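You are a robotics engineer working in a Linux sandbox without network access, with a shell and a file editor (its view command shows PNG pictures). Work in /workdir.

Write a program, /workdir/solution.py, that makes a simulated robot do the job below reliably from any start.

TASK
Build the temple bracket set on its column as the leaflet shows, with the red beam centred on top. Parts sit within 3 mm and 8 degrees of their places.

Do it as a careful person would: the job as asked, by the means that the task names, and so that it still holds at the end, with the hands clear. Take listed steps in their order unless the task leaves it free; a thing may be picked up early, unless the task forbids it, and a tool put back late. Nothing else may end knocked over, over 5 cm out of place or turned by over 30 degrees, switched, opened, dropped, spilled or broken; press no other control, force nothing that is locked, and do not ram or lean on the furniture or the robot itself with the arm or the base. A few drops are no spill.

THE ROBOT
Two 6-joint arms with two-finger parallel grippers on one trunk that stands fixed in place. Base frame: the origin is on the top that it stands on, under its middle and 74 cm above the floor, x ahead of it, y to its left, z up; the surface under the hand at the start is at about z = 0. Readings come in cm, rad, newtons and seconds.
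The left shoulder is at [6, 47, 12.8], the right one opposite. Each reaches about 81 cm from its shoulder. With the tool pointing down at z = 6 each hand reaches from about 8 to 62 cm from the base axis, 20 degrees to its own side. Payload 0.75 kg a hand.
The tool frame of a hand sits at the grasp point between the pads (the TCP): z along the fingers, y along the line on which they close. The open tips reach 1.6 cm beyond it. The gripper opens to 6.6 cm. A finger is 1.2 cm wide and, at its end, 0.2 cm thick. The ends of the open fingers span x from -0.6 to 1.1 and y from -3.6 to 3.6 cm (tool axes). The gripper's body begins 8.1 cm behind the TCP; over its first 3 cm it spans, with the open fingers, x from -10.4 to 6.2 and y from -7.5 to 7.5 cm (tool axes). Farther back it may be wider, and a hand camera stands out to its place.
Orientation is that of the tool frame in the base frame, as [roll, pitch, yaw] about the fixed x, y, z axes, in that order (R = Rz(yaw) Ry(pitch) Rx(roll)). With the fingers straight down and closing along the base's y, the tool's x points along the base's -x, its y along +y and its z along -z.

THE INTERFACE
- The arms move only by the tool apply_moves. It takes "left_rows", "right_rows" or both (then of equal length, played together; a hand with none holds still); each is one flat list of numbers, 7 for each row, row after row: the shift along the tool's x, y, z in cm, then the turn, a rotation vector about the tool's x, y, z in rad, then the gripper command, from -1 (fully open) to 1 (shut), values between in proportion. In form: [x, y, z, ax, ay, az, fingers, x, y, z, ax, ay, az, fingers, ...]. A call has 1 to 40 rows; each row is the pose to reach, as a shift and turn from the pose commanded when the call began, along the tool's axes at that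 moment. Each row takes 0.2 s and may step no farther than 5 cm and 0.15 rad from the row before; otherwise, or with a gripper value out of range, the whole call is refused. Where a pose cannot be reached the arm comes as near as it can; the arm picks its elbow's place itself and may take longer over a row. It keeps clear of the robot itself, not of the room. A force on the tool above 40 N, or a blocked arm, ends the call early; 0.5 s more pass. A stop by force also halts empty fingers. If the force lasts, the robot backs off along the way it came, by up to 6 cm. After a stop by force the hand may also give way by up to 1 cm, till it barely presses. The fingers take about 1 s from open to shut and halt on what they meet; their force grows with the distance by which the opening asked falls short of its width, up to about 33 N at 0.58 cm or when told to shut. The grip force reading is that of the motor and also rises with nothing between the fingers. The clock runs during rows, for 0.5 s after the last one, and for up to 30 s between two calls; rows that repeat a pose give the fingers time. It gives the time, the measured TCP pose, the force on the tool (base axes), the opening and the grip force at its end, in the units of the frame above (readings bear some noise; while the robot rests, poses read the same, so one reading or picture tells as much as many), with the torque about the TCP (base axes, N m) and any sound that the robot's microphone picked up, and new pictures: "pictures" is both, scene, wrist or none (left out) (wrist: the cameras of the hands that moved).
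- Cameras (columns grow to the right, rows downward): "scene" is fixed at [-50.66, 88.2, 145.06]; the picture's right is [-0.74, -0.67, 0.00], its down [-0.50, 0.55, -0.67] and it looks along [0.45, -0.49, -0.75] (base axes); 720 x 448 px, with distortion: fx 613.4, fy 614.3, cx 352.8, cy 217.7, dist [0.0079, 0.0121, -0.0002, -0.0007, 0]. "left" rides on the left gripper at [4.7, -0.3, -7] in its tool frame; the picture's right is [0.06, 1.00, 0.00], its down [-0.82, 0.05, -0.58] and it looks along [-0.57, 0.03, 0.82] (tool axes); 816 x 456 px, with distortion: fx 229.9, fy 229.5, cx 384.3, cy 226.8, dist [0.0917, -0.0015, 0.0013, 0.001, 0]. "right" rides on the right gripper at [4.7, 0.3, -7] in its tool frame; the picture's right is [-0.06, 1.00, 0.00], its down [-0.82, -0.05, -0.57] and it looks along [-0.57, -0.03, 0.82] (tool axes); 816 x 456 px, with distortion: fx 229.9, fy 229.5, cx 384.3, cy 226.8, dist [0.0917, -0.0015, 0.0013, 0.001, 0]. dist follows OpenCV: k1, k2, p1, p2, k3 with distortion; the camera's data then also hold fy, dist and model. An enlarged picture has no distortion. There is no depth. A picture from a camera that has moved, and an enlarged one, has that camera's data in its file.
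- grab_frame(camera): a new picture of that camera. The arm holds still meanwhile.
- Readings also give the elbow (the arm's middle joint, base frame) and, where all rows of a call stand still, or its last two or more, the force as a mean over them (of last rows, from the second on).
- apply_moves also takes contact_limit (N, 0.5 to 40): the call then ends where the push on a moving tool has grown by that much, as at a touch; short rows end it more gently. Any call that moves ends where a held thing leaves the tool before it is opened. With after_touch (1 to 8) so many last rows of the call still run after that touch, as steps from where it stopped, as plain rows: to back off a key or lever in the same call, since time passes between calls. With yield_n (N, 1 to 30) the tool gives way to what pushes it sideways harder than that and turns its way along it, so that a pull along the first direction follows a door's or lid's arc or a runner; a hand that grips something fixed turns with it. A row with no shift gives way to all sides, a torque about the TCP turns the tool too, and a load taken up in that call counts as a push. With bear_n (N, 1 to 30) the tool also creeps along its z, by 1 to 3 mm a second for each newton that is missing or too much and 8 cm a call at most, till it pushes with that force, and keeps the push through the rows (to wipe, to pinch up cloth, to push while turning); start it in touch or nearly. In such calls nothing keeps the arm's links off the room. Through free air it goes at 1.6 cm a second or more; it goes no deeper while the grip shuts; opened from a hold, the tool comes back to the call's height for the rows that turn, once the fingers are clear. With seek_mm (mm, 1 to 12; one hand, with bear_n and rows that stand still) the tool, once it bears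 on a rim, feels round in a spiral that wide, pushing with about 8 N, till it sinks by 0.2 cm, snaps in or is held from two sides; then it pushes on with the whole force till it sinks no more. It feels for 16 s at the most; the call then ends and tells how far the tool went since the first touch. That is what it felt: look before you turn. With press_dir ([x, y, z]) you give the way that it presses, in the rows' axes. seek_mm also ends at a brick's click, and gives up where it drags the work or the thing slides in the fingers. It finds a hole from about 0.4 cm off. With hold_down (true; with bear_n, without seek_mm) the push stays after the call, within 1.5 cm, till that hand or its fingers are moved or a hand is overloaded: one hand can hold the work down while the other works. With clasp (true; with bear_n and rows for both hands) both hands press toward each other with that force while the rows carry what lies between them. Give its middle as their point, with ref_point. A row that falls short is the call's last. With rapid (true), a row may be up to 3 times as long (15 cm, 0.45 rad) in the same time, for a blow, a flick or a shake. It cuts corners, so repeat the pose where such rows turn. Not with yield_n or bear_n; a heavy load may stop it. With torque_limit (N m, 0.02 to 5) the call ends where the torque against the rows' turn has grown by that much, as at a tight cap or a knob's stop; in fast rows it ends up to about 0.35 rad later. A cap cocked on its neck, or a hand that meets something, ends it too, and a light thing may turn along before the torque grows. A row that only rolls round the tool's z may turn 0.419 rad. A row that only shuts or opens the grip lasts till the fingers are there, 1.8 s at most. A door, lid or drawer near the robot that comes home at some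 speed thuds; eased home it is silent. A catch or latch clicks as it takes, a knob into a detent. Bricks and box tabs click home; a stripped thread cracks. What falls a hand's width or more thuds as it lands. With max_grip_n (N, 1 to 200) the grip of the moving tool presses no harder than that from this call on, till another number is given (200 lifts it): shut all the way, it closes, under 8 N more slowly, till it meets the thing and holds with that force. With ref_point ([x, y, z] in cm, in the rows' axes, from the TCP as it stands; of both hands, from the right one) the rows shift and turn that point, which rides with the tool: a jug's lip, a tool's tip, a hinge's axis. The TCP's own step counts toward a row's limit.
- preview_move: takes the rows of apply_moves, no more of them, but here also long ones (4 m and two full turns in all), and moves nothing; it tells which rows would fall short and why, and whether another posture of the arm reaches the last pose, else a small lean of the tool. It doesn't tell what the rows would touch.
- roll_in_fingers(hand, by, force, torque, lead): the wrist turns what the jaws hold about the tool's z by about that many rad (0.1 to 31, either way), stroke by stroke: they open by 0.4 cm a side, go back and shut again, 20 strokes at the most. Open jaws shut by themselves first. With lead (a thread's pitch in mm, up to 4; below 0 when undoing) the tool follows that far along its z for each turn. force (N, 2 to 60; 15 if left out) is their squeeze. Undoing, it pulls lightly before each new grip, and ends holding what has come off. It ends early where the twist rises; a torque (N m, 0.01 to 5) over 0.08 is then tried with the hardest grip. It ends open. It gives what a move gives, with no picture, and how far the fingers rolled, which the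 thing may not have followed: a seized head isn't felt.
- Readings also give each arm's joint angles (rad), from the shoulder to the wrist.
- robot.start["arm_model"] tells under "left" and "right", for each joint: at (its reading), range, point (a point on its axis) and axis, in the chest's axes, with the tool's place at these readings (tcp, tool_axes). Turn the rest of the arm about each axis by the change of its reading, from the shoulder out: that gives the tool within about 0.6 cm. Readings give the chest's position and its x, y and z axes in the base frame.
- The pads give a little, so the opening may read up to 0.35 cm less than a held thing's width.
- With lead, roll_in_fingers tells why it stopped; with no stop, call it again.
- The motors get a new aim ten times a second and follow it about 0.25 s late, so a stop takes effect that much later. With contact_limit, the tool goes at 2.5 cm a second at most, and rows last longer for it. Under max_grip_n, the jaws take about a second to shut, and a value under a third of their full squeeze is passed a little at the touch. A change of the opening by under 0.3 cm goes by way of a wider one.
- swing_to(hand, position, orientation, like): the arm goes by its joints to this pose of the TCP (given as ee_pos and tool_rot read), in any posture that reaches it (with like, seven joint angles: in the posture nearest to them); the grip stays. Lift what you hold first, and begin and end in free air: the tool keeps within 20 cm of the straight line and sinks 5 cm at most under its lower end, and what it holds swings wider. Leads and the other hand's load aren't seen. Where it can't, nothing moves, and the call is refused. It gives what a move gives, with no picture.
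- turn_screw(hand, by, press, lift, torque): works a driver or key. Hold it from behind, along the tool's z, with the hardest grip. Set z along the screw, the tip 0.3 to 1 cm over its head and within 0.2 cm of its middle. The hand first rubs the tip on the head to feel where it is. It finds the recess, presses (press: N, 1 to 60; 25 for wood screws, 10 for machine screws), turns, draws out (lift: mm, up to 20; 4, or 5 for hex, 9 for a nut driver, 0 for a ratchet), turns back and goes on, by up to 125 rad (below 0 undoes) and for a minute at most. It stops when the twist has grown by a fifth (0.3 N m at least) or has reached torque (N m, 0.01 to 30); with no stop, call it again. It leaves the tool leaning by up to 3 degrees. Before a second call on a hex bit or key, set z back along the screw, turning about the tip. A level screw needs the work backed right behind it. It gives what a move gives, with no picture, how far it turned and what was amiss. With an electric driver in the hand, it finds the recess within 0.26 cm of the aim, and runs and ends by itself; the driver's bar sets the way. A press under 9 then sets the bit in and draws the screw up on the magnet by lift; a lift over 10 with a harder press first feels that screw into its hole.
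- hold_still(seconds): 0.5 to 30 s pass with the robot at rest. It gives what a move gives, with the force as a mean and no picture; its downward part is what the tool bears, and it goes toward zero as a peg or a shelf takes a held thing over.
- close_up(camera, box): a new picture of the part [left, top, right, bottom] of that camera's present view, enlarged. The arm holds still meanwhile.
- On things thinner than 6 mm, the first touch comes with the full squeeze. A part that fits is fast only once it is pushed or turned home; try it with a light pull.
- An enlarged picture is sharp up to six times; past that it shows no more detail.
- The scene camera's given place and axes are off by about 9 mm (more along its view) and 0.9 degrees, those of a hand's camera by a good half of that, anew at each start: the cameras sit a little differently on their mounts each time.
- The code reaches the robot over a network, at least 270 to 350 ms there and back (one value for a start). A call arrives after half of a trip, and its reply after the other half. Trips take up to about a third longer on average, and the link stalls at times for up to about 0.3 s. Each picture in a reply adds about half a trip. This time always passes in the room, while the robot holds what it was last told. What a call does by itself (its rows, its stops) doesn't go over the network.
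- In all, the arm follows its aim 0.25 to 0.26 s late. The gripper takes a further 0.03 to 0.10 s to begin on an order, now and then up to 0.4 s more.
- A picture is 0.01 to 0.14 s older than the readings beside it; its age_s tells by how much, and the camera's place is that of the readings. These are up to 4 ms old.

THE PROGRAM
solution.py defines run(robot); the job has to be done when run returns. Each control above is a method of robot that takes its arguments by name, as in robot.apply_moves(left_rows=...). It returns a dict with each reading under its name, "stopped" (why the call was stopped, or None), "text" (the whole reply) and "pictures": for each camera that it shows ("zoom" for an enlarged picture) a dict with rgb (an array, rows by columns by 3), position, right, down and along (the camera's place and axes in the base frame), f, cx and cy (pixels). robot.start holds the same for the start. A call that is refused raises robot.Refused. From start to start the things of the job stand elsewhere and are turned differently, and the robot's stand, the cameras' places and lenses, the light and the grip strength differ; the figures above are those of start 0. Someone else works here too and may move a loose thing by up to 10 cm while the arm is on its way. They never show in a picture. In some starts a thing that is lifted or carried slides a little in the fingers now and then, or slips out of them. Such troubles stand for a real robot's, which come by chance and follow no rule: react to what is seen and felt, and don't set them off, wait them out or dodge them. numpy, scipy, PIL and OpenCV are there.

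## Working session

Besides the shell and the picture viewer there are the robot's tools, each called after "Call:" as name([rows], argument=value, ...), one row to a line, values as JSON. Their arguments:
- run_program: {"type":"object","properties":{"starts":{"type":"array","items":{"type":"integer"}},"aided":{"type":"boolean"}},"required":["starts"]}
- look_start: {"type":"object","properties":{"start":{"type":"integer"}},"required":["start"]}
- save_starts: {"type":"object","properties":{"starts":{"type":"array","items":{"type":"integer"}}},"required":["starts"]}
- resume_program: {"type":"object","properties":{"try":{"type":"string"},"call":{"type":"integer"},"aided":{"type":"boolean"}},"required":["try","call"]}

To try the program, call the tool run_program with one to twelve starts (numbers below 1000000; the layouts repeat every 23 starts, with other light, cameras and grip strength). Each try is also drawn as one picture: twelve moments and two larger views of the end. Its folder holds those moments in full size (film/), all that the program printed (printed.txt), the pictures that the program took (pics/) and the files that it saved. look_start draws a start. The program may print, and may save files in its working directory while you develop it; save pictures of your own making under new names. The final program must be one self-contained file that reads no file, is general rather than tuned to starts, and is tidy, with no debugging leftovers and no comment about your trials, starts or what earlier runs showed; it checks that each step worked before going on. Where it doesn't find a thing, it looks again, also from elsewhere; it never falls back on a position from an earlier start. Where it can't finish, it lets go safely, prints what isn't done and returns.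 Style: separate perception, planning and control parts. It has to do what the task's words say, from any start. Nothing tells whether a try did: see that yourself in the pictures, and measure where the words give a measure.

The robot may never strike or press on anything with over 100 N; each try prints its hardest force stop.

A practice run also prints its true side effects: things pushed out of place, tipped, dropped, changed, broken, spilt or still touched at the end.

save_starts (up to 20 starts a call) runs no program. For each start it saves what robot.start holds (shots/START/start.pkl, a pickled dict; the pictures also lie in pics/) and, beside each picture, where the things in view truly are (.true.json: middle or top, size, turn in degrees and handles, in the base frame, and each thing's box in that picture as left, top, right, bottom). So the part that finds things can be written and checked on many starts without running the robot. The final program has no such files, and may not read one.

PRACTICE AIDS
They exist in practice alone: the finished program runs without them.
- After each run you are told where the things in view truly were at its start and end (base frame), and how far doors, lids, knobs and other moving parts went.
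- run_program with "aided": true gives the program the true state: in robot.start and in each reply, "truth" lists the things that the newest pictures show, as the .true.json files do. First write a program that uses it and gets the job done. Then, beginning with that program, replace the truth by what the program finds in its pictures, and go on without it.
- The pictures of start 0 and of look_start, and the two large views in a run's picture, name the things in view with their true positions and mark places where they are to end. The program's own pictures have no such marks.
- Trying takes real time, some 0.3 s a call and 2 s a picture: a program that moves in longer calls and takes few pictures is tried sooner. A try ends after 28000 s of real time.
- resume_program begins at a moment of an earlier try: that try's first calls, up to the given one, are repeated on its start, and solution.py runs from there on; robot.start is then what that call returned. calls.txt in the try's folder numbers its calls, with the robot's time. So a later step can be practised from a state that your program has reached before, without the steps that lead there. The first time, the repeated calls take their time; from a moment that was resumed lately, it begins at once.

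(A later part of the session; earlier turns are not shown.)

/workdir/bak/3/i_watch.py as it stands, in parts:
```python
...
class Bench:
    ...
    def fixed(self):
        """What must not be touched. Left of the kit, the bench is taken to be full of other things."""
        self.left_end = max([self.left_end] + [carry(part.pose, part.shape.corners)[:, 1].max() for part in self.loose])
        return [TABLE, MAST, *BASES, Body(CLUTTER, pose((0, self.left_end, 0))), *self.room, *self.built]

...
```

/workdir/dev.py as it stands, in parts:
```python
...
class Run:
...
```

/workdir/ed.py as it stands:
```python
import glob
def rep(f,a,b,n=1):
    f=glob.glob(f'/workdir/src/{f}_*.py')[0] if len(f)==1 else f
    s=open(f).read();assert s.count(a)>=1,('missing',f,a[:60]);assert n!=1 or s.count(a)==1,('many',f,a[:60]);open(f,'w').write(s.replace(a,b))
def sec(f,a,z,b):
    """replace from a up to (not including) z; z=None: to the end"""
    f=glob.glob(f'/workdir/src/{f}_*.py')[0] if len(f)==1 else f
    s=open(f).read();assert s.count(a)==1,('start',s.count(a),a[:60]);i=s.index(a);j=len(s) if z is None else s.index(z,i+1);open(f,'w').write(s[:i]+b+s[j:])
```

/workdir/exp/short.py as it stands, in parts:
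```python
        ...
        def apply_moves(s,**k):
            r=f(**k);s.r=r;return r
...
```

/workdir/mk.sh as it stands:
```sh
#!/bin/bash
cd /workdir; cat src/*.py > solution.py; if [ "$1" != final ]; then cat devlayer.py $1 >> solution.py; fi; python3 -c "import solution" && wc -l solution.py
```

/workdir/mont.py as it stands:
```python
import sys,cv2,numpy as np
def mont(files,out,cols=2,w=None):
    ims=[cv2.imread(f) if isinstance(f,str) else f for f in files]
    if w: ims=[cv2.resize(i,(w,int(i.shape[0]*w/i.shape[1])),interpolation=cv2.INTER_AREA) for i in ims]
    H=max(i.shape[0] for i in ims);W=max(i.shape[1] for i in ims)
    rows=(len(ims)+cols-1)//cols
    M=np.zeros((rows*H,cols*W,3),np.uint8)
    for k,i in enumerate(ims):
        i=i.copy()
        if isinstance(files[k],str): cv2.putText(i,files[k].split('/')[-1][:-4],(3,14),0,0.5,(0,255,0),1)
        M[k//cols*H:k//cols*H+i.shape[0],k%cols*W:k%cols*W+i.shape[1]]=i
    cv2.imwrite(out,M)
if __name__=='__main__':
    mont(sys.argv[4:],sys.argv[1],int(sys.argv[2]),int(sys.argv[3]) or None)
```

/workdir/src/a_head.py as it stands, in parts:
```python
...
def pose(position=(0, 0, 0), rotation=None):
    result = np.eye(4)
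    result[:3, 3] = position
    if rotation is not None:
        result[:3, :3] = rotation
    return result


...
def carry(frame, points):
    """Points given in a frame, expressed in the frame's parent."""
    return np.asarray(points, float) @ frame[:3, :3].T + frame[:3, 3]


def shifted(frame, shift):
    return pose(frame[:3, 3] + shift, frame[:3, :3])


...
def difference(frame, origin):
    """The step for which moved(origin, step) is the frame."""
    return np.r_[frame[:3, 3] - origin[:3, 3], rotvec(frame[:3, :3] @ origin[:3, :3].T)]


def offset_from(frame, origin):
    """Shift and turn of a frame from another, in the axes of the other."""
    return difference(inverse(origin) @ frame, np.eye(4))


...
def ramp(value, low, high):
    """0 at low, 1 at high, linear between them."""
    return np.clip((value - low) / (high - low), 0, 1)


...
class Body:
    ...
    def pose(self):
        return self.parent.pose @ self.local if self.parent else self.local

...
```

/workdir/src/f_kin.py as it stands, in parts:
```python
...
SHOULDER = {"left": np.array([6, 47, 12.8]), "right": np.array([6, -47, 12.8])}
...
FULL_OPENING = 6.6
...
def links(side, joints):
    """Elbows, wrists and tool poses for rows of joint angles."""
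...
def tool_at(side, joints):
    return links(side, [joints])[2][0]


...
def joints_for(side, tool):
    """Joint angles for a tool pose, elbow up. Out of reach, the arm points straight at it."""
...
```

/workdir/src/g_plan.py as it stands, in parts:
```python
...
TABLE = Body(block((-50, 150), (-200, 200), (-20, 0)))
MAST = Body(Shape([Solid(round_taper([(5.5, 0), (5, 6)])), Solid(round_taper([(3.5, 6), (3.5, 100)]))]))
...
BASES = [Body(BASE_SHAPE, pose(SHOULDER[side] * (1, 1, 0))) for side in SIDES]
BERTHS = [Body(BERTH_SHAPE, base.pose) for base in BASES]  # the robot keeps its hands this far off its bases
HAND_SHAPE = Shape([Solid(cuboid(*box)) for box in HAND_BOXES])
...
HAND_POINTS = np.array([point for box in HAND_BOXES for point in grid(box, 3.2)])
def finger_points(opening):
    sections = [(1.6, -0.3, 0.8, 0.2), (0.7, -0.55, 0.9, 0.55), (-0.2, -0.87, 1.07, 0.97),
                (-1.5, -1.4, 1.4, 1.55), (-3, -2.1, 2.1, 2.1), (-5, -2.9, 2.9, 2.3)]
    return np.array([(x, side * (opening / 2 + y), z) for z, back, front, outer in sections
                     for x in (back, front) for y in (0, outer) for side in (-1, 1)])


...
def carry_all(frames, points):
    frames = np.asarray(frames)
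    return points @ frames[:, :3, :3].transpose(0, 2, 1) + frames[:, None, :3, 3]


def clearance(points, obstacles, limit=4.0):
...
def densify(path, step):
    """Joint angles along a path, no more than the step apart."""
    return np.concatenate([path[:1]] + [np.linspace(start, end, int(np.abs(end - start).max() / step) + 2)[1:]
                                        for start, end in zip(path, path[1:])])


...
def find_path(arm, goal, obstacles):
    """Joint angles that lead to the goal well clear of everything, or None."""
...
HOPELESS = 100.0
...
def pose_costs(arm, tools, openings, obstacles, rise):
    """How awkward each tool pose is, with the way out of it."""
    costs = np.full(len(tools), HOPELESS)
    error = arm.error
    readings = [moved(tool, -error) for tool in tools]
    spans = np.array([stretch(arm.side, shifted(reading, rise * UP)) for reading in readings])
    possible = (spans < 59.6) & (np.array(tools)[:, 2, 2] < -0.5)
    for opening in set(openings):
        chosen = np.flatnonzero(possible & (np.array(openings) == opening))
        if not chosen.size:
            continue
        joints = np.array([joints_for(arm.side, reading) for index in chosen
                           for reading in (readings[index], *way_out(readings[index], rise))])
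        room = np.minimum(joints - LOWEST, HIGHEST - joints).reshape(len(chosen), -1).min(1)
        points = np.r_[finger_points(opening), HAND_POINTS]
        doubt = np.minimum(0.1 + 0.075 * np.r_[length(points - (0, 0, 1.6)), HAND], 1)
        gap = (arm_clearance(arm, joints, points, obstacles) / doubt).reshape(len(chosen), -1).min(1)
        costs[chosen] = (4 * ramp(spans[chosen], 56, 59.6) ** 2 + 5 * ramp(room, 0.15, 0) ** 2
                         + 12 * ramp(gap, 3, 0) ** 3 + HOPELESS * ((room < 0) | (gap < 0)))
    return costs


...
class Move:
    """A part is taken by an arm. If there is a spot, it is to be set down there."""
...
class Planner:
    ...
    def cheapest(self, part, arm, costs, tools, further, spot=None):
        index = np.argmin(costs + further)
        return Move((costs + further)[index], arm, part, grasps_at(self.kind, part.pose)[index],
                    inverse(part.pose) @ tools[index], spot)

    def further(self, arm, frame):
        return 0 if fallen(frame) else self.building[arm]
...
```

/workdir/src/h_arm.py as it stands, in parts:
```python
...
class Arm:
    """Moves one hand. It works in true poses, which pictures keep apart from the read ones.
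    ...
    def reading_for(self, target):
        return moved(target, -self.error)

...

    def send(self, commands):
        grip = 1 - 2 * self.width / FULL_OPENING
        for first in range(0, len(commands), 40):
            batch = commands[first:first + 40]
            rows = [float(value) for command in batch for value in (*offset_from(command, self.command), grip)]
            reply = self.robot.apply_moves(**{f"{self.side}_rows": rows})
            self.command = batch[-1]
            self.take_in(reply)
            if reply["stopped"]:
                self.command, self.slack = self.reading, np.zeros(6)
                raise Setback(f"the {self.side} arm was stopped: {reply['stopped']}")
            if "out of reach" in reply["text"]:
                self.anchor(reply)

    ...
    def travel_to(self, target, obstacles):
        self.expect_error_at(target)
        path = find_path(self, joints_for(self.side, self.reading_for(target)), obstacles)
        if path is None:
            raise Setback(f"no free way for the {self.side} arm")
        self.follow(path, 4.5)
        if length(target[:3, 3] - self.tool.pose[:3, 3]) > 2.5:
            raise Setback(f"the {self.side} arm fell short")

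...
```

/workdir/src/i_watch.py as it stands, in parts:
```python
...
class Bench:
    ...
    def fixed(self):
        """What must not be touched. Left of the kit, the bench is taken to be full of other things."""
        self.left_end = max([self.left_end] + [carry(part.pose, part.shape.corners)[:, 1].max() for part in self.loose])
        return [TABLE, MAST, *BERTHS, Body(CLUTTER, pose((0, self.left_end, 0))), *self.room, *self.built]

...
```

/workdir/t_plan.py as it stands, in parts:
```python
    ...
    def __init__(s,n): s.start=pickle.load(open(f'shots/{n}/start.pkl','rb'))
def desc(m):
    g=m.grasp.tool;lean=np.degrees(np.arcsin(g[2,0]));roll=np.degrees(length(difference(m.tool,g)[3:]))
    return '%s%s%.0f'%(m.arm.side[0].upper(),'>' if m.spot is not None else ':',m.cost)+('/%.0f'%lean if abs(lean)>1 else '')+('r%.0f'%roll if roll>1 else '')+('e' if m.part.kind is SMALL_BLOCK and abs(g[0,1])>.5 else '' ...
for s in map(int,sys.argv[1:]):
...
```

View /workdir/v/a.png

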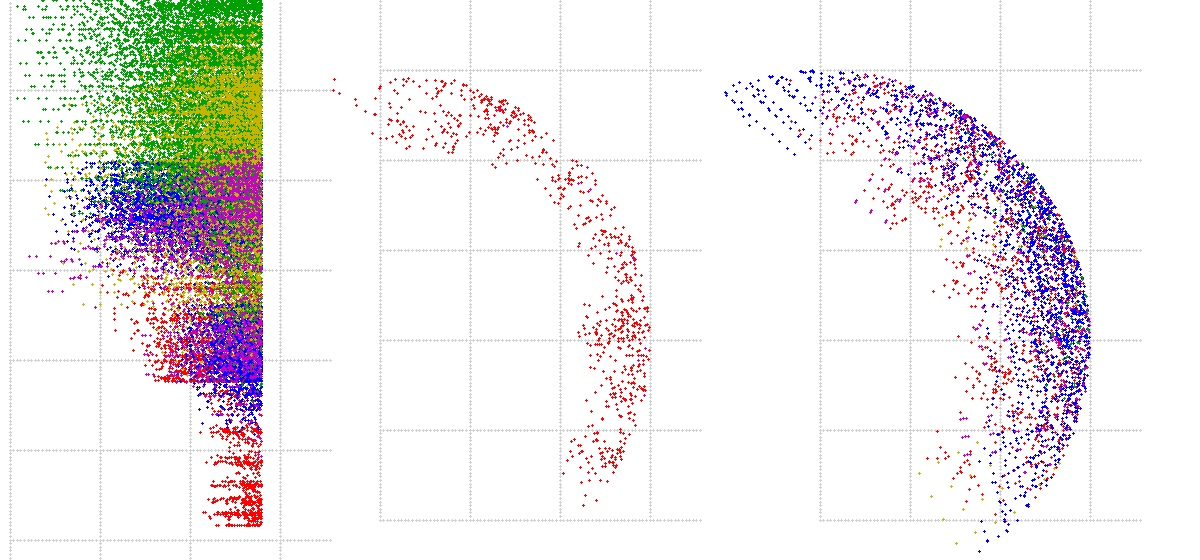

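```bash
cd /workdir && export OMP_NUM_THREADS=1 OPENBLAS_NUM_THREADS=1 && cp -r src bak/4 && python3 - <<'E'
from ed import *
rep('g',"# the robot keeps its hands this far off its bases","# within these the robot may refuse to go")
rep('g',"""        costs[chosen] = (4 * ramp(spans[chosen], 56, 59.6) ** 2 + 5 * ramp(room, 0.15, 0) ** 2
                         + 12 * ramp(gap, 3, 0) ** 3 + HOPELESS * ((room < 0) | (gap < 0)))""",
"""        berth = clearance(carry_all(readings, points)[chosen], BERTHS).min(1)
        costs[chosen] = (4 * ramp(spans[chosen], 56, 59.6) ** 2 + 5 * ramp(room, 0.15, 0) ** 2
                         + 12 * ramp(gap, 3, 0) ** 3 + 12 * ramp(berth, 1, -2)
                         + HOPELESS * ((room < 0) | (gap < 0) | (berth < -2)))""")
rep('g',"""        index = np.argmin(costs + further)
        return Move(""","""        index = np.argmin(costs + further)
        while costs[index] < HOPELESS and arm.refuses(tools[index]):
            costs[index] += HOPELESS
            index = np.argmin(costs + further)
        return Move(""")
rep('i',"return [TABLE, MAST, *BERTHS, Body","return [TABLE, MAST, *BASES, Body")
rep('h',"path = find_path(self, joints_for(self.side, self.reading_for(target)), obstacles)","path = find_path(self, joints_for(self.side, self.reading_for(target)), obstacles + BERTHS)")
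rep('h',"""    def send(self, commands):
        grip = 1 - 2 * self.width / FULL_OPENING
        for first in range(0, len(commands), 40):
            batch = commands[first:first + 40]
            rows = [float(value) for command in batch for value in (*offset_from(command, self.command), grip)]
            reply = self.robot.apply_moves(**{f"{self.side}_rows": rows})
""","""    def rows(self, commands):
        grip = 1 - 2 * self.width / FULL_OPENING
        return {f"{self.side}_rows": [float(value) for command in commands
                                      for value in (*offset_from(command, self.command), grip)]}

    def refuses(self, target):
        \"\"\"Whether the robot would keep the hand from a pose, as being too near to its base.\"\"\"
        reading = shifted(self.reading_for(target), 0.02 * (SHOULDER[self.side] - target[:3, 3]) * (1, 1, 0))
        if clearance(carry(reading, np.r_[finger_points(FULL_OPENING), HAND_POINTS]), BERTHS).min() > 1:
            return False
        path = densify(np.array([self.joints, joints_for(self.side, reading)]), 0.3)
        return "fall short" in self.robot.preview_move(**self.rows(links(self.side, path)[2]))["text"]

    def send(self, commands):
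        for first in range(0, len(commands), 40):
            batch = commands[first:first + 40]
            reply = self.robot.apply_moves(**self.rows(batch))
""")
rep('/workdir/t_plan.py',"*BERTHS","*BASES")
rep('/workdir/t_plan.py',"def desc(m):","""def bg(t): return clearance(carry(t,np.r_[finger_points(6.6),HAND_POINTS]),BERTHS).min()
Arm.refuses=lambda s,t:bg(t)<-1.2
def desc(m):""")
rep('/workdir/t_plan.py',"+('e' if","+('b%.1f'%bg(m.part.pose@m.tool) if bg(m.part.pose@m.tool)<1 else '')+('e' if")
E
./mk.sh; (python3 t_plan.py 0 1 2 3 4 5 6 7 8 9 10 11 & python3 t_plan.py 12 13 14 15 16 17 18 19 20 21 22; wait) | sort -n
```

```text
2225 solution.py
0 3s L:0/-30 | L:4/30 | L:2/20 | R:6/-10 | R:9/-10 | R:10/-10 | R:10/-10 | L>4/10 R:0/10 | L:2/30 | R:10/-10 | R:10/-10 | L:5/-30 | R:0 |
1 5s R:0/-20 | R:0 | L>7/10r10 R:0 | R:2/-20 | R:3/-10 | R:10/-10 | R:10/-10 | L>4/-10 R:0 | L>4/-10 R:0 | R:10/-10 | R:10 | R:6/-20b-1.2 | R:0 |
2 2s R:0/-20 | R:0 | R:1/10 | R:3 | R:4/30 | R:8/-10 | R:8/-10 | R:3/40 | R:0 | R:10/-10 | R:11/-20b-0.1 | R:1/20 | R:0 |
3 7s R:0/-20 | L:1/20 | R:0 | R:2/-20 | R:2 | R:7/-10 | R:10/-20 | L:2/20 | R:10/30r10 | R:10/-20 | R:10 | R>14/10b0.8e L:0/-20 | R:0/10 |
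4 8s R:0/-30 | L>5/20 R:0 | L>4 R:0 | R:3/-20 | R:4/-20 | R:7/-10 | R:10/-10 | L>3/-10 R:0 | R:0 | R:10/-10 | R:16/-30b-0.7 | R>16b-0.1e R:0/-20 | R:0 |
5 3s R:0/-20 | L:4/30 | R:0 | R:2/-20 | R:7/-30 | R:10/-10 | R:10/-10 | L:4/40 | L>3 R:0 | R:10/-10 | R:10/-10b0.7 | R:0/-20 | R:3/30 |
6 4s R:0/-20 | R:4/30 | R:5/30 | R:4/-20 | R:7/-10 | R:8/-10 | R:10/-10 | L>3 R:0 | L>3 R:0 | R:10/-10 | R:12/20b0.5 | L>3/-10 R:0/-10 | R:0/-10 |
7 2s R:0/-30 | R:0 | L>4 R:1/-10 | R:4/-20 | R:8/-10 | R:9/-10 | R:10/-10 | R:0 | R:1/-10 | R:10/-10 | R:10/-10 | R:1/10b0.9 | R:0 |
8 5s R:0/-20 | R:1/10 | L:2/10 | R:8/-30 | R:15/-40 | R:10/-10 | R:13/-40 | L>4/-10 R:1/20 | L:1/20 | R:11/-30 | R:10/-10b0.9 | R:12/40b0.9 | R:2/20 |
9 7s R:0/-20 | R:1/10 | L:2/20 | R:4/-30 | R:4/-20 | R:8/-30 | R:10/-20 | L>4 R:1/20 | L:7/-30 | R:11/-30 | R:17/-40 | R:0/-20 | R:3/30 |
10 5s R:0/-20 | R:0/-10 | L>3 R:0 | R:3/-20 | R:4/-10 | R:6 | R:8/-10 | R:4/40 | L>4/10 R:0 | R:10/-10 | R:10/-10 | R:16/10b-0.4e | R:3/-20 |
11 3s R:0/-20 | R:2/20 | L:2/-20 | R:10/-10 | R:10/-10 | R:10/-10 | R:10/-10 | R:5/30 | L:2/-30 | R:10/-10 | R:10/-10 | R:5/-30r10 | R:0 |
12 3s R:0/-20 | L:0/10 | L:2 | R:3/-20 | R:7/-10 | R:10/-10 | R:10/-10 | L:1/20 | R:1/20 | R:10/-10 | R:10 | R:12/-20r19 | R:1/20 |
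13 3s R:0/-20 | R:2/20 | L:1/10 | R:6/-10 | R:10/-10 | R:10/-10 | R:10 | L:4/-20 | R:1 | R:10/-10 | R:10/-10 | R:1/20 | R:0 |
14 6s L:1/-40 | L>3 R:0 | L:4/30 | R:6/-10 | R:6 | R:10/-10 | R:10/-10 | L>3 R:0 | R:2/20 | R:10/-10 | R:17/-20r10 | R:6/-30r10 | R:0 |
15 5s R:0/-20 | L:4/-40 | L>3 R:0 | R:5/-10 | R:6/-10 | R:7/-10 | R:10/-10 | L:3/-30 | L>3 R:0 | R:10/-10 | R:10/-10 | R:9/20b-1.0 | R:0/10 |
16 3s R:0/-20 | L:2/20 | R:0 | R:3/-20 | R:4 | R:8/-10 | R:10/-10 | L:4/-40 | L>3 R:0 | R:10/-10 | R:10/-10b1.0 | R:5/10b-1.0 | R:0 |
17 15s L:4/-20 | L:1/10 | L:6/-40 | R:5/-20 | R:8/-10 | R:9/-10 | R:10/-10 | L:3/40 | L>4/-10 R:1/-10 | R:10/-10 | R:12/-30 | R>14/10b0.8e R:0/-10 | R:2/-20 |
18 4s R:0/-20 | R:0/-10 | R:3/30 | R:4 | R:7/-10 | R:10/-10 | R:10/-10 | L>3 R:0 | L>4/-10 R:0 | R:10/-10 | R:10/-10b0.4 | R:5/-20r10 | R:0/-10 |
19 6s L>4/-20 R:0/-20 | R:0 | R:1/-10 | R:1/-20 | R:4 | R:4/-10 | R:7/-10 | L>3 R:0 | L>3 R:0 | R:8/-20 | L:15/-50r10 | R:10r19b0.6 | R:0 |
20 3s R:0/-20 | R:2/20 | R:1/10 | R:4 | R:4/-10 | R:9/-10 | R:9/-10 | R:3/10r10 | L>9/10r19 R:0 | R:10/-10 | R:10/-10 | R:3/30 | R:0 |
21 4s R:0/-20 | L:5/40 | R:2/20 | R:3/-20 | R:6/-10 | R:6/-20 | R:10/-10 | L>4/10 R:0/10 | L>3 R:0/10 | R:10/-10 | R:11/-30 | R:0/-10 | R:2/20 |
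22 3s R:0/-20 | R:0 | L>3 R:0 | R:4/-20 | R:10/-10 | R:10/-10 | R:11/-30 | L>3 R:0/10 | L>7/-30 R:0/10 | R:11/-20 | R:10/10 | R:3/-40 | R:1/20 |
```

Call:
run_program(starts=[3,8,20])

```text
start 3: the program ran to its end; ended at 864 s after 487 calls; force stops 0; side effects: none; picture: runs/015_start3/film.png
truly, at the start (base frame, cm): stone-footed column middle [37.1, -4.9, 4.5], turned -86.0 degrees; large bearing block middle [23.6, -7.8, 1.8], turned -108.0 degrees; short reddish arm middle [15.9, 20.3, 1.6], turned -40.0 degrees; short black arm middle [17.0, 0.7, 1.6], turned -164.0 degrees; long reddish arm middle [37.0, 24.1, 1.6], turned 103.0 degrees; long black arm middle [48.1, -2.1, 1.6], turned -99.0 degrees; small bearing block middle [34.1, -29.3, 1.2], turned -25.0 degrees; small bearing block middle [41.6, -15.9, 1.2], turned -8.0 degrees; small bearing block middle [34.2, -23.6, 1.2], turned 174.0 degrees; small bearing block middle [21.3, -45.5, 1.2], turned -70.0 degrees; small bearing block middle [21.5, -20.4, 1.2], turned 118.0 degrees; small bearing block middle [31.3, -15.9, 1.2], turned -93.0 degrees; small bearing block middle [42.4, -47.9, 1.2], turned -99.0 degrees; eave beam middle [48.5, -32.7, 1.2], turned -92.0 degrees; lattice panel middle [39.8, 49.2, 6.5], turned 0.0 degrees; plain panel middle [39.8, 44.8, 6.5], turned 0.0 degrees
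truly, at the end (base frame, cm): stone-footed column middle [37.1, -4.9, 4.5], turned -86.0 degrees; large bearing block middle [37.1, -4.9, 9.6], turned -85.0 degrees; short reddish arm middle [37.0, -4.9, 11.4], turned 95.0 degrees; short black arm middle [37.1, -4.9, 11.4], turned 5.0 degrees; long reddish arm middle [38.1, -4.9, 15.4], turned -85.0 degrees; long black arm middle [18.7, -0.5, 1.6], turned -106.0 degrees; small bearing block middle [37.9, -10.2, 13.8], turned -85.0 degrees; small bearing block middle [31.8, -5.4, 13.6], turned -175.0 degrees; small bearing block middle [37.0, 0.3, 13.8], turned 95.0 degrees; small bearing block middle [21.3, -45.5, 1.2], turned -70.0 degrees; small bearing block middle [21.5, -20.4, 1.2], turned 118.0 degrees; small bearing block middle [42.3, -4.5, 13.6], turned -174.0 degrees; small bearing block middle [42.4, -47.9, 1.2], turned -99.0 degrees; eave beam middle [48.5, -32.7, 1.2], turned -92.0 degrees; plain panel middle [39.8, 44.8, 6.5], turned 0.0 degrees; lattice panel middle [39.8, 49.2, 6.5], turned 0.0 degrees
Setback: the long black arm and its seat do not show clearly
Setback: the long black arm and its seat do not show clearly
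Setback: the long black arm and its seat do not show clearly
Setback: the long black arm and its seat do not show clearly
Setback: the long black arm and its seat do not show clearly
Setback: the long black arm and its seat do not show clearly
Setback: the long black arm and its seat do not show clearly
Setback: the long black arm and its seat do not show clearly
Setback: the long black arm and its seat do not show clearly
Setback: the long black arm and its seat do not show clearly
Not done: long black arm, small block, small block, small block, red beam

start 8: the program ran to its end; ended at 1128 s after 687 calls; force stops 0; side effects: none; picture: runs/015_start8/film.png
truly, at the start (base frame, cm): stone-footed column middle [41.3, -0.2, 4.5], turned -158.0 degrees; large bearing block middle [31.0, -13.7, 1.8], turned -67.0 degrees; short reddish arm middle [21.3, 0.9, 1.6], turned 107.0 degrees; short black arm middle [32.4, 19.9, 1.6], turned -83.0 degrees; long reddish arm middle [42.8, 19.0, 1.6], turned -111.0 degrees; long black arm middle [10.7, 22.3, 1.6], turned 149.0 degrees; small bearing block middle [19.1, -17.8, 1.2], turned -143.0 degrees; small bearing block middle [28.5, -40.9, 1.2], turned -47.0 degrees; small bearing block middle [43.6, -18.0, 1.2], turned -56.0 degrees; small bearing block middle [30.9, -28.8, 1.2], turned 57.0 degrees; small bearing block middle [17.8, -33.9, 1.2], turned 12.0 degrees; small bearing block middle [46.8, -52.5, 1.2], turned 115.0 degrees; small bearing block middle [20.9, -45.4, 1.2], turned -6.0 degrees; eave beam middle [49.9, -41.8, 1.2], turned -9.0 degrees; leaflet middle [64.2, -10.0, 13.3], turned -90.0 degrees; leaf halo middle [39.8, 40.2, 6.6], turned 0.0 degrees
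truly, at the end (base frame, cm): stone-footed column middle [41.3, -0.2, 4.5], turned -158.0 degrees; large bearing block middle [41.3, -0.2, 9.6], turned 20.0 degrees; short reddish arm middle [41.3, -0.2, 11.4], turned 21.0 degrees; short black arm middle [41.3, -0.2, 11.4], turned 111.0 degrees; long reddish arm middle [41.3, -0.2, 15.3], turned 21.0 degrees; long black arm middle [41.3, -0.2, 15.3], turned -69.0 degrees; small bearing block middle [43.2, -5.1, 13.6], turned -69.0 degrees; small bearing block middle [49.7, 3.0, 17.4], turned 21.0 degrees; small bearing block middle [39.4, 4.8, 13.6], turned -69.0 degrees; small bearing block middle [46.3, 1.7, 13.5], turned 21.0 degrees; small bearing block middle [36.3, -2.1, 13.5], turned -159.0 degrees; small bearing block middle [41.3, -0.2, 17.4], turned -159.0 degrees; small bearing block middle [32.9, -3.4, 17.4], turned -159.0 degrees; eave beam middle [41.3, -0.2, 18.8], turned 21.0 degrees; plain panel middle [39.8, 44.8, 6.5], turned 0.0 degrees; lattice panel middle [39.8, 49.2, 6.5], turned 0.0 degrees
Setback: the long black arm and its seat do not show clearly
Setback: the long black arm and its seat do not show clearly
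Setback: the long black arm and its seat do not show clearly
Setback: the long black arm and its seat do not show clearly
Setback: the long black arm and its seat do not show clearly
Setback: the long black arm and its seat do not show clearly
Setback: the long black arm and its seat do not show clearly
Setback: the long black arm and its seat do not show clearly
Setback: the right arm was stopped: stopped in row 9 (right hand): the arm was blocked (upper arm on something outside); the commanded pose is now the measured one
Setback: the right arm was stopped: stopped in row 2 (right hand): the arm was blocked (upper arm on something outside); the commanded pose is now the measured one
Setback: the right arm was stopped: stopped in row 2 (right hand): the arm was blocked; the commanded pose is now the measured one
Setback: the right arm was stopped: stopped in row 2 (right hand): the arm was blocked (upper arm on something outside); the commanded pose is now the measured one

start 20: the program ran to its end; ended at 669 s after 541 calls; force stops 0; side effects: none; picture: runs/015_start20/film.png
truly, at the start (base frame, cm): stone-footed column middle [31.7, -11.8, 4.5], turned -20.0 degrees; large bearing block middle [33.0, 5.4, 1.8], turned 55.0 degrees; short reddish arm middle [21.2, 19.0, 1.6], turned -117.0 degrees; short black arm middle [44.6, 2.0, 1.6], turned -93.0 degrees; long reddish arm middle [51.4, -5.7, 1.6], turned 92.0 degrees; long black arm middle [44.8, 28.3, 1.6], turned 170.0 degrees; small bearing block middle [27.0, -37.5, 1.2], turned -85.0 degrees; small bearing block middle [48.6, -23.3, 1.2], turned -38.0 degrees; small bearing block middle [46.2, -13.7, 1.2], turned 38.0 degrees; small bearing block middle [18.1, -18.3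, 1.2], turned 53.0 degrees; small bearing block middle [24.4, -50.9, 1.2], turned -159.0 degrees; small bearing block middle [33.3, -35.6, 1.2], turned 17.0 degrees; small bearing block middle [39.3, -30.9, 1.2], turned -98.0 degrees; eave beam middle [49.1, -41.4, 1.2], turned 97.0 degrees; lattice panel middle [39.8, 49.2, 6.5], turned 0.0 degrees; plain panel middle [39.8, 44.7, 6.5], turned 0.0 degrees
truly, at the end (base frame, cm): stone-footed column middle [31.7, -11.8, 4.5], turned -20.0 degrees; large bearing block middle [31.7, -11.8, 9.6], turned 161.0 degrees; short reddish arm middle [31.7, -11.8, 11.4], turned -19.0 degrees; short black arm middle [31.7, -11.8, 11.4], turned -109.0 degrees; long reddish arm middle [31.7, -11.8, 15.3], turned 160.0 degrees; long black arm middle [31.7, -11.8, 15.3], turned -110.0 degrees; small bearing block middle [31.7, -11.8, 17.4], turned -20.0 degrees; small bearing block middle [26.7, -10.0, 13.5], turned -20.0 degrees; small bearing block middle [29.9, -16.8, 13.6], turned 70.0 degrees; small bearing block middle [33.4, -6.8, 13.6], turned 70.0 degrees; small bearing block middle [40.2, -14.8, 17.4], turned -20.0 degrees; small bearing block middle [23.2, -8.8, 17.4], turned 160.0 degrees; small bearing block middle [36.7, -13.5, 13.5], turned -20.0 degrees; eave beam middle [31.8, -11.8, 18.8], turned 160.0 degrees; plain panel middle [39.8, 44.7, 6.5], turned 0.0 degrees; leaf halo middle [39.8, 40.2, 6.6], turned 0.0 degrees
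Setback: the small block does not sit right
```

```bash
cd /workdir; cat lg.py show.py; grep -E "TAKE|SETBACK|INSERT|INSPECT|SETDOWN|HANDOVER|ANCHOR|END" runs/015_start3/log.txt | cut -c1-150 | sed -n '1,45p'
```

```text
"""lg.py run from_regex n [flags: m=matches s=slip e=err t=take details]"""
import sys,re,glob
d=glob.glob('/workdir/runs/'+sys.argv[1])[0];F=sys.argv[4] if len(sys.argv)>4 else '';n=int(sys.argv[3]);on=0;fit=''
for l in open(d+'/log.txt'):
    on=on or re.search(sys.argv[2],l)
    if not on: continue
    w=l.split()
    if len(w)>2 and re.match(r'fit\d',w[2]): fit='#'+w[2][3:]+(' '+' '.join(w[5:-1]) if 'm' in F else '');continue
    l=' '.join(w[1:])
    if 't' not in F and re.search(r'sight|find\d|opening',l): continue
    if ' off ' in l or ' sight ' in l:
        l=l.split(' ',1)[1].replace('off ','')+' '+fit
        if 'e' not in F: l=re.sub(r'err \[.*?\] ','',l)
        if 's' not in F: l=re.sub(r'slip \[.*?\] ','',l)
    print(re.sub(r'(?<![\d])0\.','.',l)[:230]);n-=1
    if n<=0: break
"""show.py run [cols width] items: N = fit after, -N = fit before, fN = find, pN = picture"""
from dev import *
R=Run(sys.argv[1]);ims=[]
for x in sys.argv[4:]:
    n=len(ims)
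    if x[0]=='f': a,k,r=R.find(int(x[1:]));ims.append(draw(a[0],distinct(dict(r),.55)))
    elif x[0]=='p': ims.append(cv2.imread(R.files[int(x[1:])]))
    else:
        a,k=R.fit(abs(int(x)),x[0]!='-');ims+=[draw(p,a[1],a[3] if len(a)>3 else (),spacing=6) for p in a[0]]
    for im in ims[n:]: cv2.putText(im,x,(4,22),0,.8,(0,255,255),2)
mont(ims,'v/a.png',int(sys.argv[2]),int(sys.argv[3]) or None)
  87.0 c34 TAKE right lb [23.4 -7.3  0. ] cost 0.2 lean -20 roll 0 at [0.  0.  1.6] spot None
 105.5 c44 INSERT 1 right
 122.7 c63 INSPECT 1 True [0.00 0.04 0.00|-0.0 0.0 -0.1]
 122.7 c63 TAKE left sra [15.6 20.7 -0. ] cost 1.3 lean 20 roll 0 at [-4.   0.   1.7] spot None
 142.0 c74 INSERT 2 left
 173.8 c109 INSPECT 2 True [-0.02 0.03 -0.00|-0.0 -0.0 -0.7]
 173.8 c109 TAKE right sba [16.7  1.1  0. ] cost 0.3 lean 0 roll 0 at [4.  0.  1.7] spot None
 195.2 c120 INSERT 3 right
 228.1 c155 INSPECT 3 True [-0.09 0.01 -0.00|-0.0 -0.0 0.2]
 228.1 c161 TAKE right sb [ 41.5 -15.2  -0. ] cost 2.0 lean -20 roll 0 at [0.  0.  1.6] spot None
 247.3 c171 INSERT 4 right
 269.9 c188 INSPECT 4 True [-0.05 0.02 -0.02|-0.0 0.0 0.7]
 269.9 c192 TAKE right sb [ 31.1 -15.3  -0. ] cost 2.6 lean -20 roll 0 at [0.  0.  1.6] spot None
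 288.3 c202 INSERT 5 right
 310.8 c223 INSPECT 5 True [-0.01 -0.11 0.01|-0.0 0.0 2.3]
 310.8 c229 TAKE right sb [ 34.1 -23.   -0. ] cost 7.9 lean -20 roll 0 at [0.  0.  1.6] spot None
 331.7 c239 INSERT 6 right
 349.2 c256 INSPECT 6 True [-0.12 0.06 0.02|-0.0 -0.0 0.4]
 349.2 c262 TAKE right sb [ 34.2 -28.7  -0. ] cost 10.0 lean -10 roll 0 at [0.  0.  1.6] spot None
 367.0 c272 INSERT 7 right
 393.4 c295 INSPECT 7 True [0.02 -0.15 -0.01|-0.0 -0.0 2.0]
 393.4 c295 TAKE left lra [36.7 24.9  0. ] cost 2.0 lean 30 roll 0 at [-2.3  0.   1.6] spot None
 414.1 c307 INSERT 8 left
 454.0 c342 INSPECT 8 True [0.02 0.05 0.00|-0.0 -0.0 0.5]
 454.0 c342 TAKE right lba [47.9 -1.4 -0. ] cost 8.9 lean 30 roll 10 at [-2.5  0.   1.7] spot None
 475.3 c353 INSERT 9 right
 500.0 c372 SETBACK the long black arm and its seat do not show clearly
 521.9 c375 INSERT 9 right
 523.1 c378 SETBACK the long black arm and its seat do not show clearly
 541.5 c379 SETDOWN right
 554.7 c386 TAKE right lba [  8.3 -12.4   0. ] cost 0.6 lean 10 roll 0 at [2.5 0.  1.7] spot None
 573.3 c396 INSERT 9 right
 577.8 c399 SETBACK the long black arm and its seat do not show clearly
 594.8 c400 INSERT 9 right
 596.0 c403 SETBACK the long black arm and its seat do not show clearly
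 616.6 c404 SETDOWN right
 631.1 c411 TAKE right lba [ 12.9 -12.4   0. ] cost 0.8 lean 10 roll 0 at [2.5 0.  1.7] spot None
 643.9 c421 INSERT 9 right
 648.2 c424 SETBACK the long black arm and its seat do not show clearly
 669.4 c425 INSERT 9 right
 670.6 c428 SETBACK the long black arm and its seat do not show clearly
 692.2 c429 SETDOWN right
 709.9 c436 TAKE right lba [ 35.6 -22.4   0. ] cost 0.5 lean 10 roll 0 at [2.5 0.  1.7] spot None
 723.2 c446 INSERT 9 right
 730.4 c449 SETBACK the long black arm and its seat do not show clearly
```

View /workdir/runs/015_start3/film.png

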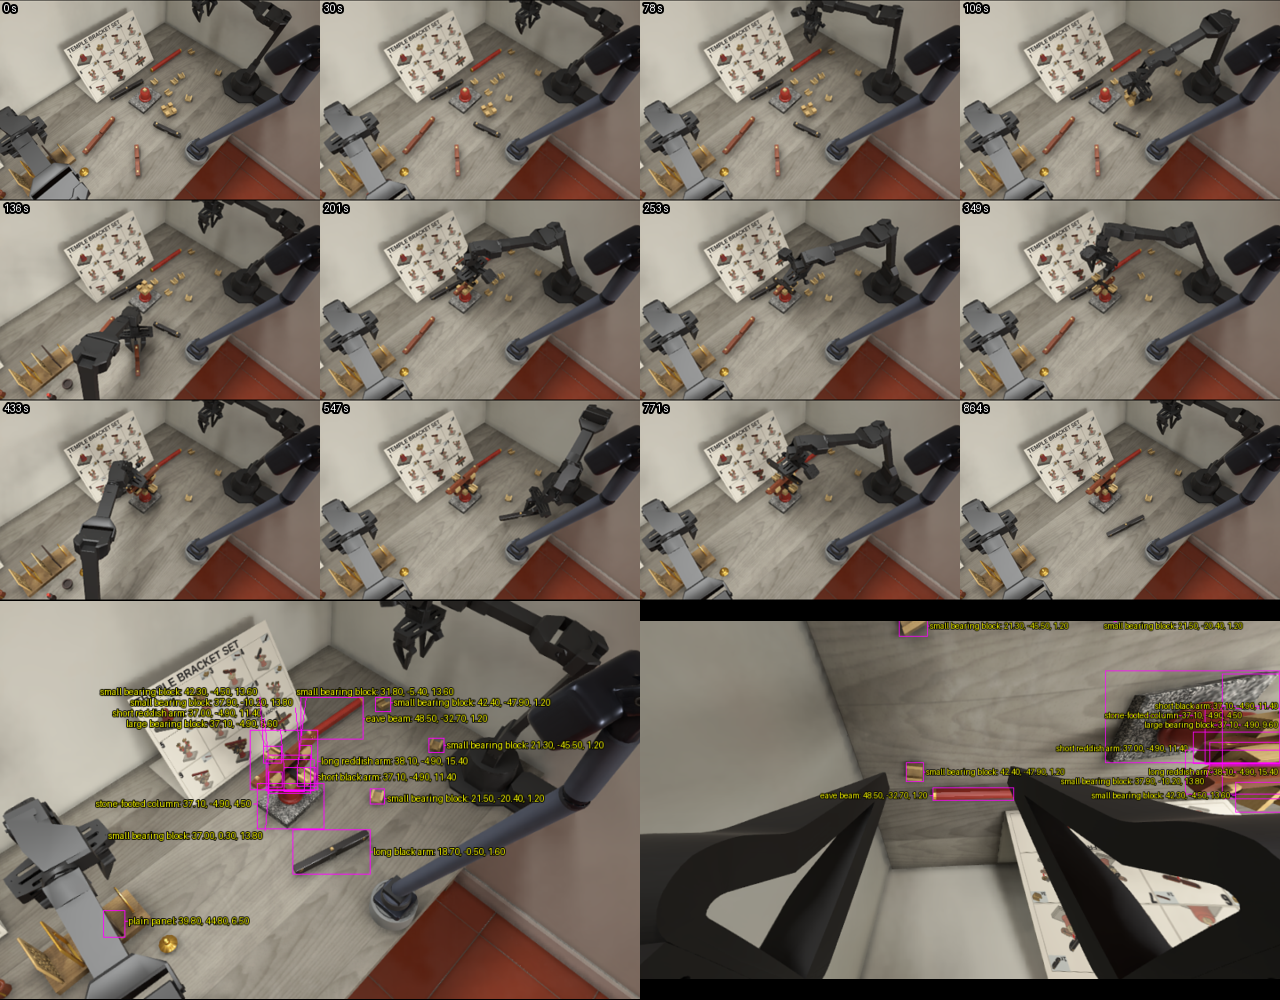

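```bash
cd /workdir && python3 lg.py 015_start3 "INSERT 9" 12 ms; echo; python3 lg.py 015_start3 "INSERT 3" 14 s; echo;  python3 lg.py 015_start20 "INSERT 3" 18 s; python3 lg.py 015_start20 "INSERT 9" 18 s
```

```text
c353 INSERT 9 right
[-.13 -.11 5.50|-.6 -6.4 -1.2] slip [.03 .02 -.04|-.5 1.7 .2] #261 160 c 143:.77 lb 53:.83 sra 32:.79 sba 40:.96 sb 38:.80 sb 53:.91 sb 103:.89 sb 76:.92 lra 230:.91 lba 241:.97
[-.55 .09 3.76|-.3 -4.1 -.3] slip [.02 .02 -.05|-.4 1.4 .2] #264 162 c 147:.76 lb 60:.84 sra 31:.93 sba 38:.89 sb 31:.70 sb 57:.84 sb 110:.90 sb 83:.81 lra 240:.88 lba 235:.93
[-.41 .04 2.98|-.4 -4.4 .3] slip [.03 .02 -.07|-.5 1.4 .1] #267 164 c 145:.76 lb 61:.85 sra 31:.93 sba 34:.91 sb 19:.70 sb 60:.83 sb 112:.89 sb 85:.86 lra 254:.89 lba 240:.92
[-.36 .07 2.17|.0 -4.6 .2] slip [.03 .02 -.08|-.5 1.4 .1] #270 166 c 147:.75 lb 63:.86 sra 31:.84 sba 33:.90 sb 16:.64 sb 53:.89 sb 116:.83 sb 89:.86 lra 262:.91 lba 235:.91
[-.31 -.04 1.29|-.8 -3.9 -.4] slip [.03 .02 -.08|-.5 1.5 .1] #273 168 c 146:.82 lb 51:.85 sra 28:.89 sba 25:.90 sb 15:.68 sb 47:.95 sb 118:.83 sb 92:.81 lra 258:.87 lba 232:.90
[.28 -.12 1.05|-.8 -4.3 -.6] slip [.03 .02 -.08|-.5 1.5 .1] #276 c 17:.12 lb 29:.58 sra 14:.14 sb 5:.00 sb 24:.37 sb 49:.54 sb 50:.50 lra 185:.59 lba 137:.86
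c372 SETBACK the long black arm and its seat do not show clearly
c375 INSERT 9 right
[.04 -.11 5.95|.1 -4.1 -.1] slip [.03 .02 -.08|-.5 1.5 .1] #280 c 13:.07 lb 14:.30 sra 10:.10 sb 7:1.00 sb 3:1.00 sb 63:.29 sb 45:.46 lra 163:.49 lba 138:.85
c378 SETBACK the long black arm and its seat do not show clearly
c379 SETDOWN right

c120 INSERT 3 right
[-.45 .03 6.47|-.1 8.2 -.1] slip [.02 .00 -.02|-.1 .1 .0] #76
[.50 -.04 4.15|-.2 4.7 -.3] slip [-.00 .01 -.03|-.1 .3 .0] #79
[.32 .02 3.27|-.3 5.0 .2] slip [.01 .01 -.03|-.1 .3 .0] #82
[.55 -.01 1.96|.7 3.6 .0] slip [.01 .01 -.05|-.1 .4 .1] #85
[.31 .01 1.59|.7 4.3 -.0] slip [.00 .01 -.04|-.1 .4 .0] #88
[.21 .00 1.26|.9 4.3 -.3] slip [.02 .01 -.05|-.1 .4 .1] #91
[.06 -.06 1.18|.3 5.3 .0] slip [.03 .02 -.09|-.1 .8 .1] #94
[-.03 -.07 .79|-.5 4.4 -.3] slip [.03 .02 -.15|-.1 1.7 .3] #97
[-.01 -.03 .26|-.1 .5 .3] slip [.02 .02 -.15|-.1 1.8 .3] #100
[-.01 -.01 .22|-.1 .3 .0] slip [.02 .02 -.15|-.1 1.8 .3] #103
[-.11 .02 .04|-.2 .5 .2] #106
c155 INSPECT 3 True [-.09 .01 -.00|-.0 -.0 .2]
c161 TAKE right sb [ 41.5 -15.2 -. ] cost 2.0 lean -20 roll 0 at [. . 1.6] spot None

c89 INSERT 3 right
[.15 -.42 5.35|-.6 -1.0 -.1] slip [-.22 -.02 .32|.4 -3.8 .2] #53
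[-.32 .04 3.99|-.2 -4.9 .1] slip [-.20 -.01 .31|.3 -3.9 .2] #56
[-.63 .04 3.11|.6 -3.2 .1] slip [-.02 -.00 .02|-.1 -.2 -.0] #61
[-.38 -.07 3.13|.4 -3.8 -.2] slip [-.03 .00 .04|-.2 -.2 -.1] #64
[-.50 .08 2.10|.5 -4.2 -.1] slip [-.03 -.00 .04|-.1 -.2 -.0] #67
[-.29 .00 1.98|.0 -4.5 -.3] slip [-.03 .00 .03|-.2 -.3 -.1] #70
[-.34 -.08 1.75|-.4 -4.2 .2] slip [-.04 .00 .04|-.3 -.2 -.1] #73
[-.25 .08 1.31|.4 -3.9 -.0] slip [-.03 -.00 .03|-.0 -.2 -.0] #76
[.05 -.02 1.10|.3 -4.3 .3] slip [-.04 .00 .04|-.2 -.3 -.1] #79
[.05 -.01 .80|.6 -4.2 .1] slip [-.04 .00 .04|-.2 -.2 -.1] #82
[-.01 -.04 .25|-.3 -.6 -.2] slip [-.03 .01 .04|-.3 -.3 -.1] #85
[.05 .04 .28|-.1 -.8 -.2] slip [-.03 -.01 .04|-.1 -.1 -.1] #88
[-.02 -.04 .10|-.6 -.5 .1] slip [-.03 .00 .04|-.3 -.2 -.1] #91
[-.02 -.03 .02|.2 -.2 .0] #94
c133 INSPECT 3 True [.03 .05 -.00|-.0 .0 .0]
c133 TAKE right sb [ 46.1 -13.7 -. ] cost 3.9 lean 0 roll 0 at [. . 1.6] spot None
c145 INSERT 4 right
c370 INSERT 9 right
[-.10 .08 6.40|-.8 -3.4 -.1] slip [.10 .01 -.15|-.4 -.4 .2] #259
[-.63 -.12 3.78|.3 -3.9 .1] slip [.10 .01 -.15|-.6 -.4 .3] #262
[-.50 -.12 3.14|.4 -4.4 -.0] slip [.10 .01 -.17|-.4 -.4 .3] #265
[-.43 -.12 1.99|.1 -4.8 -.1] slip [.11 .02 -.15|-.7 -.2 .4] #268
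[-.33 -.05 1.53|.2 -4.9 .2] slip [.10 .01 -.15|-.5 -.4 .3] #271
[-.11 .00 1.28|-.2 -5.5 -.1] slip [.10 .02 -.13|-.8 -.2 .3] #274
[.02 .04 1.09|.4 -8.2 .2] slip [.18 .02 -.32|-.8 3.6 .3] #277
[.05 -.08 .78|-.5 -3.8 -.7] slip [.02 .02 -.04|-.3 .2 .0] #282
[.02 -.02 .16|.9 -.4 .4] slip [.01 -.01 .01|.1 .2 -.1] #285
[-.04 -.02 .13|1.3 .2 -.3] slip [.02 -.02 -.01|.5 .3 -.1] #288
[-.01 -.02 .01|-.0 -.0 -.4] #291
c405 INSPECT 9 True [.08 .00 -.00|.0 .0 .2]
c405 TAKE right sb [ 26.5 -37.7 . ] cost 10.0 lean -10 roll 0 at [. . 1.6] spot None
c414 INSERT 10 right
[-.12 .03 4.24|-.5 .3 -.8] slip [-.04 -.00 -.04|-.2 -.1 .3] #296
[.05 -.21 1.64|.3 .2 .5] slip [-.04 -.00 -.05|-.2 -.1 .3] #298
[-.17 -.05 .84|1.5 .4 .0] slip [-.04 -.00 -.05|-.1 -.1 .3] #300
```

```bash
cd /workdir && export OMP_NUM_THREADS=1 OPENBLAS_NUM_THREADS=1 && python3 show.py 015_start3 2 800 p168 p170 p169 p171 p172 && python3 - <<'E'
from dev import *
R=Run('015_start3')
for m in R.D['moves']:
    if 360<=m['c']<=376:
        a,b=tool_at(m['side'],m['before']),tool_at(m['side'],m['after']);print(m['c'],m['nudge'],difference(b,a)[:3],np.degrees(difference(b,a)[3:]),'cmd-lag',difference(tool_at(m['side'],m['cmd']),b)[:3])
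E
```

```text
361 True [ 0.09 -0.03 -0.88] [ 0.08 -0.28  0.55] cmd-lag [ 0.21 -0.15  0.59]
364 True [ 0.01  0.04 -0.81] [ 0.45 -0.07 -0.01] cmd-lag [ 0.18 -0.19  0.51]
367 True [ 0.13 -0.04 -0.81] [-0.53  0.47 -0.3 ] cmd-lag [ 0.1  -0.06  0.06]
370 True [ 0.58 -0.02 -0.26] [ 0.08 -0.34 -0.2 ] cmd-lag [ 0.18  0.07 -0.21]
374 False [ 0.11 -0.08  2.8 ] [-0.36  0.19  0.07] cmd-lag [-0.07 -0.11  2.09]
375 False [-0.76  0.2   1.71] [-0.22 -0.04 -0.12] cmd-lag [-0.3  -0.53  2.03]
376 False [ 2.11 -0.2  -3.18] [ 0.79  0.36 -0.34] cmd-lag [ 0.04  0.02 -0.35]
```

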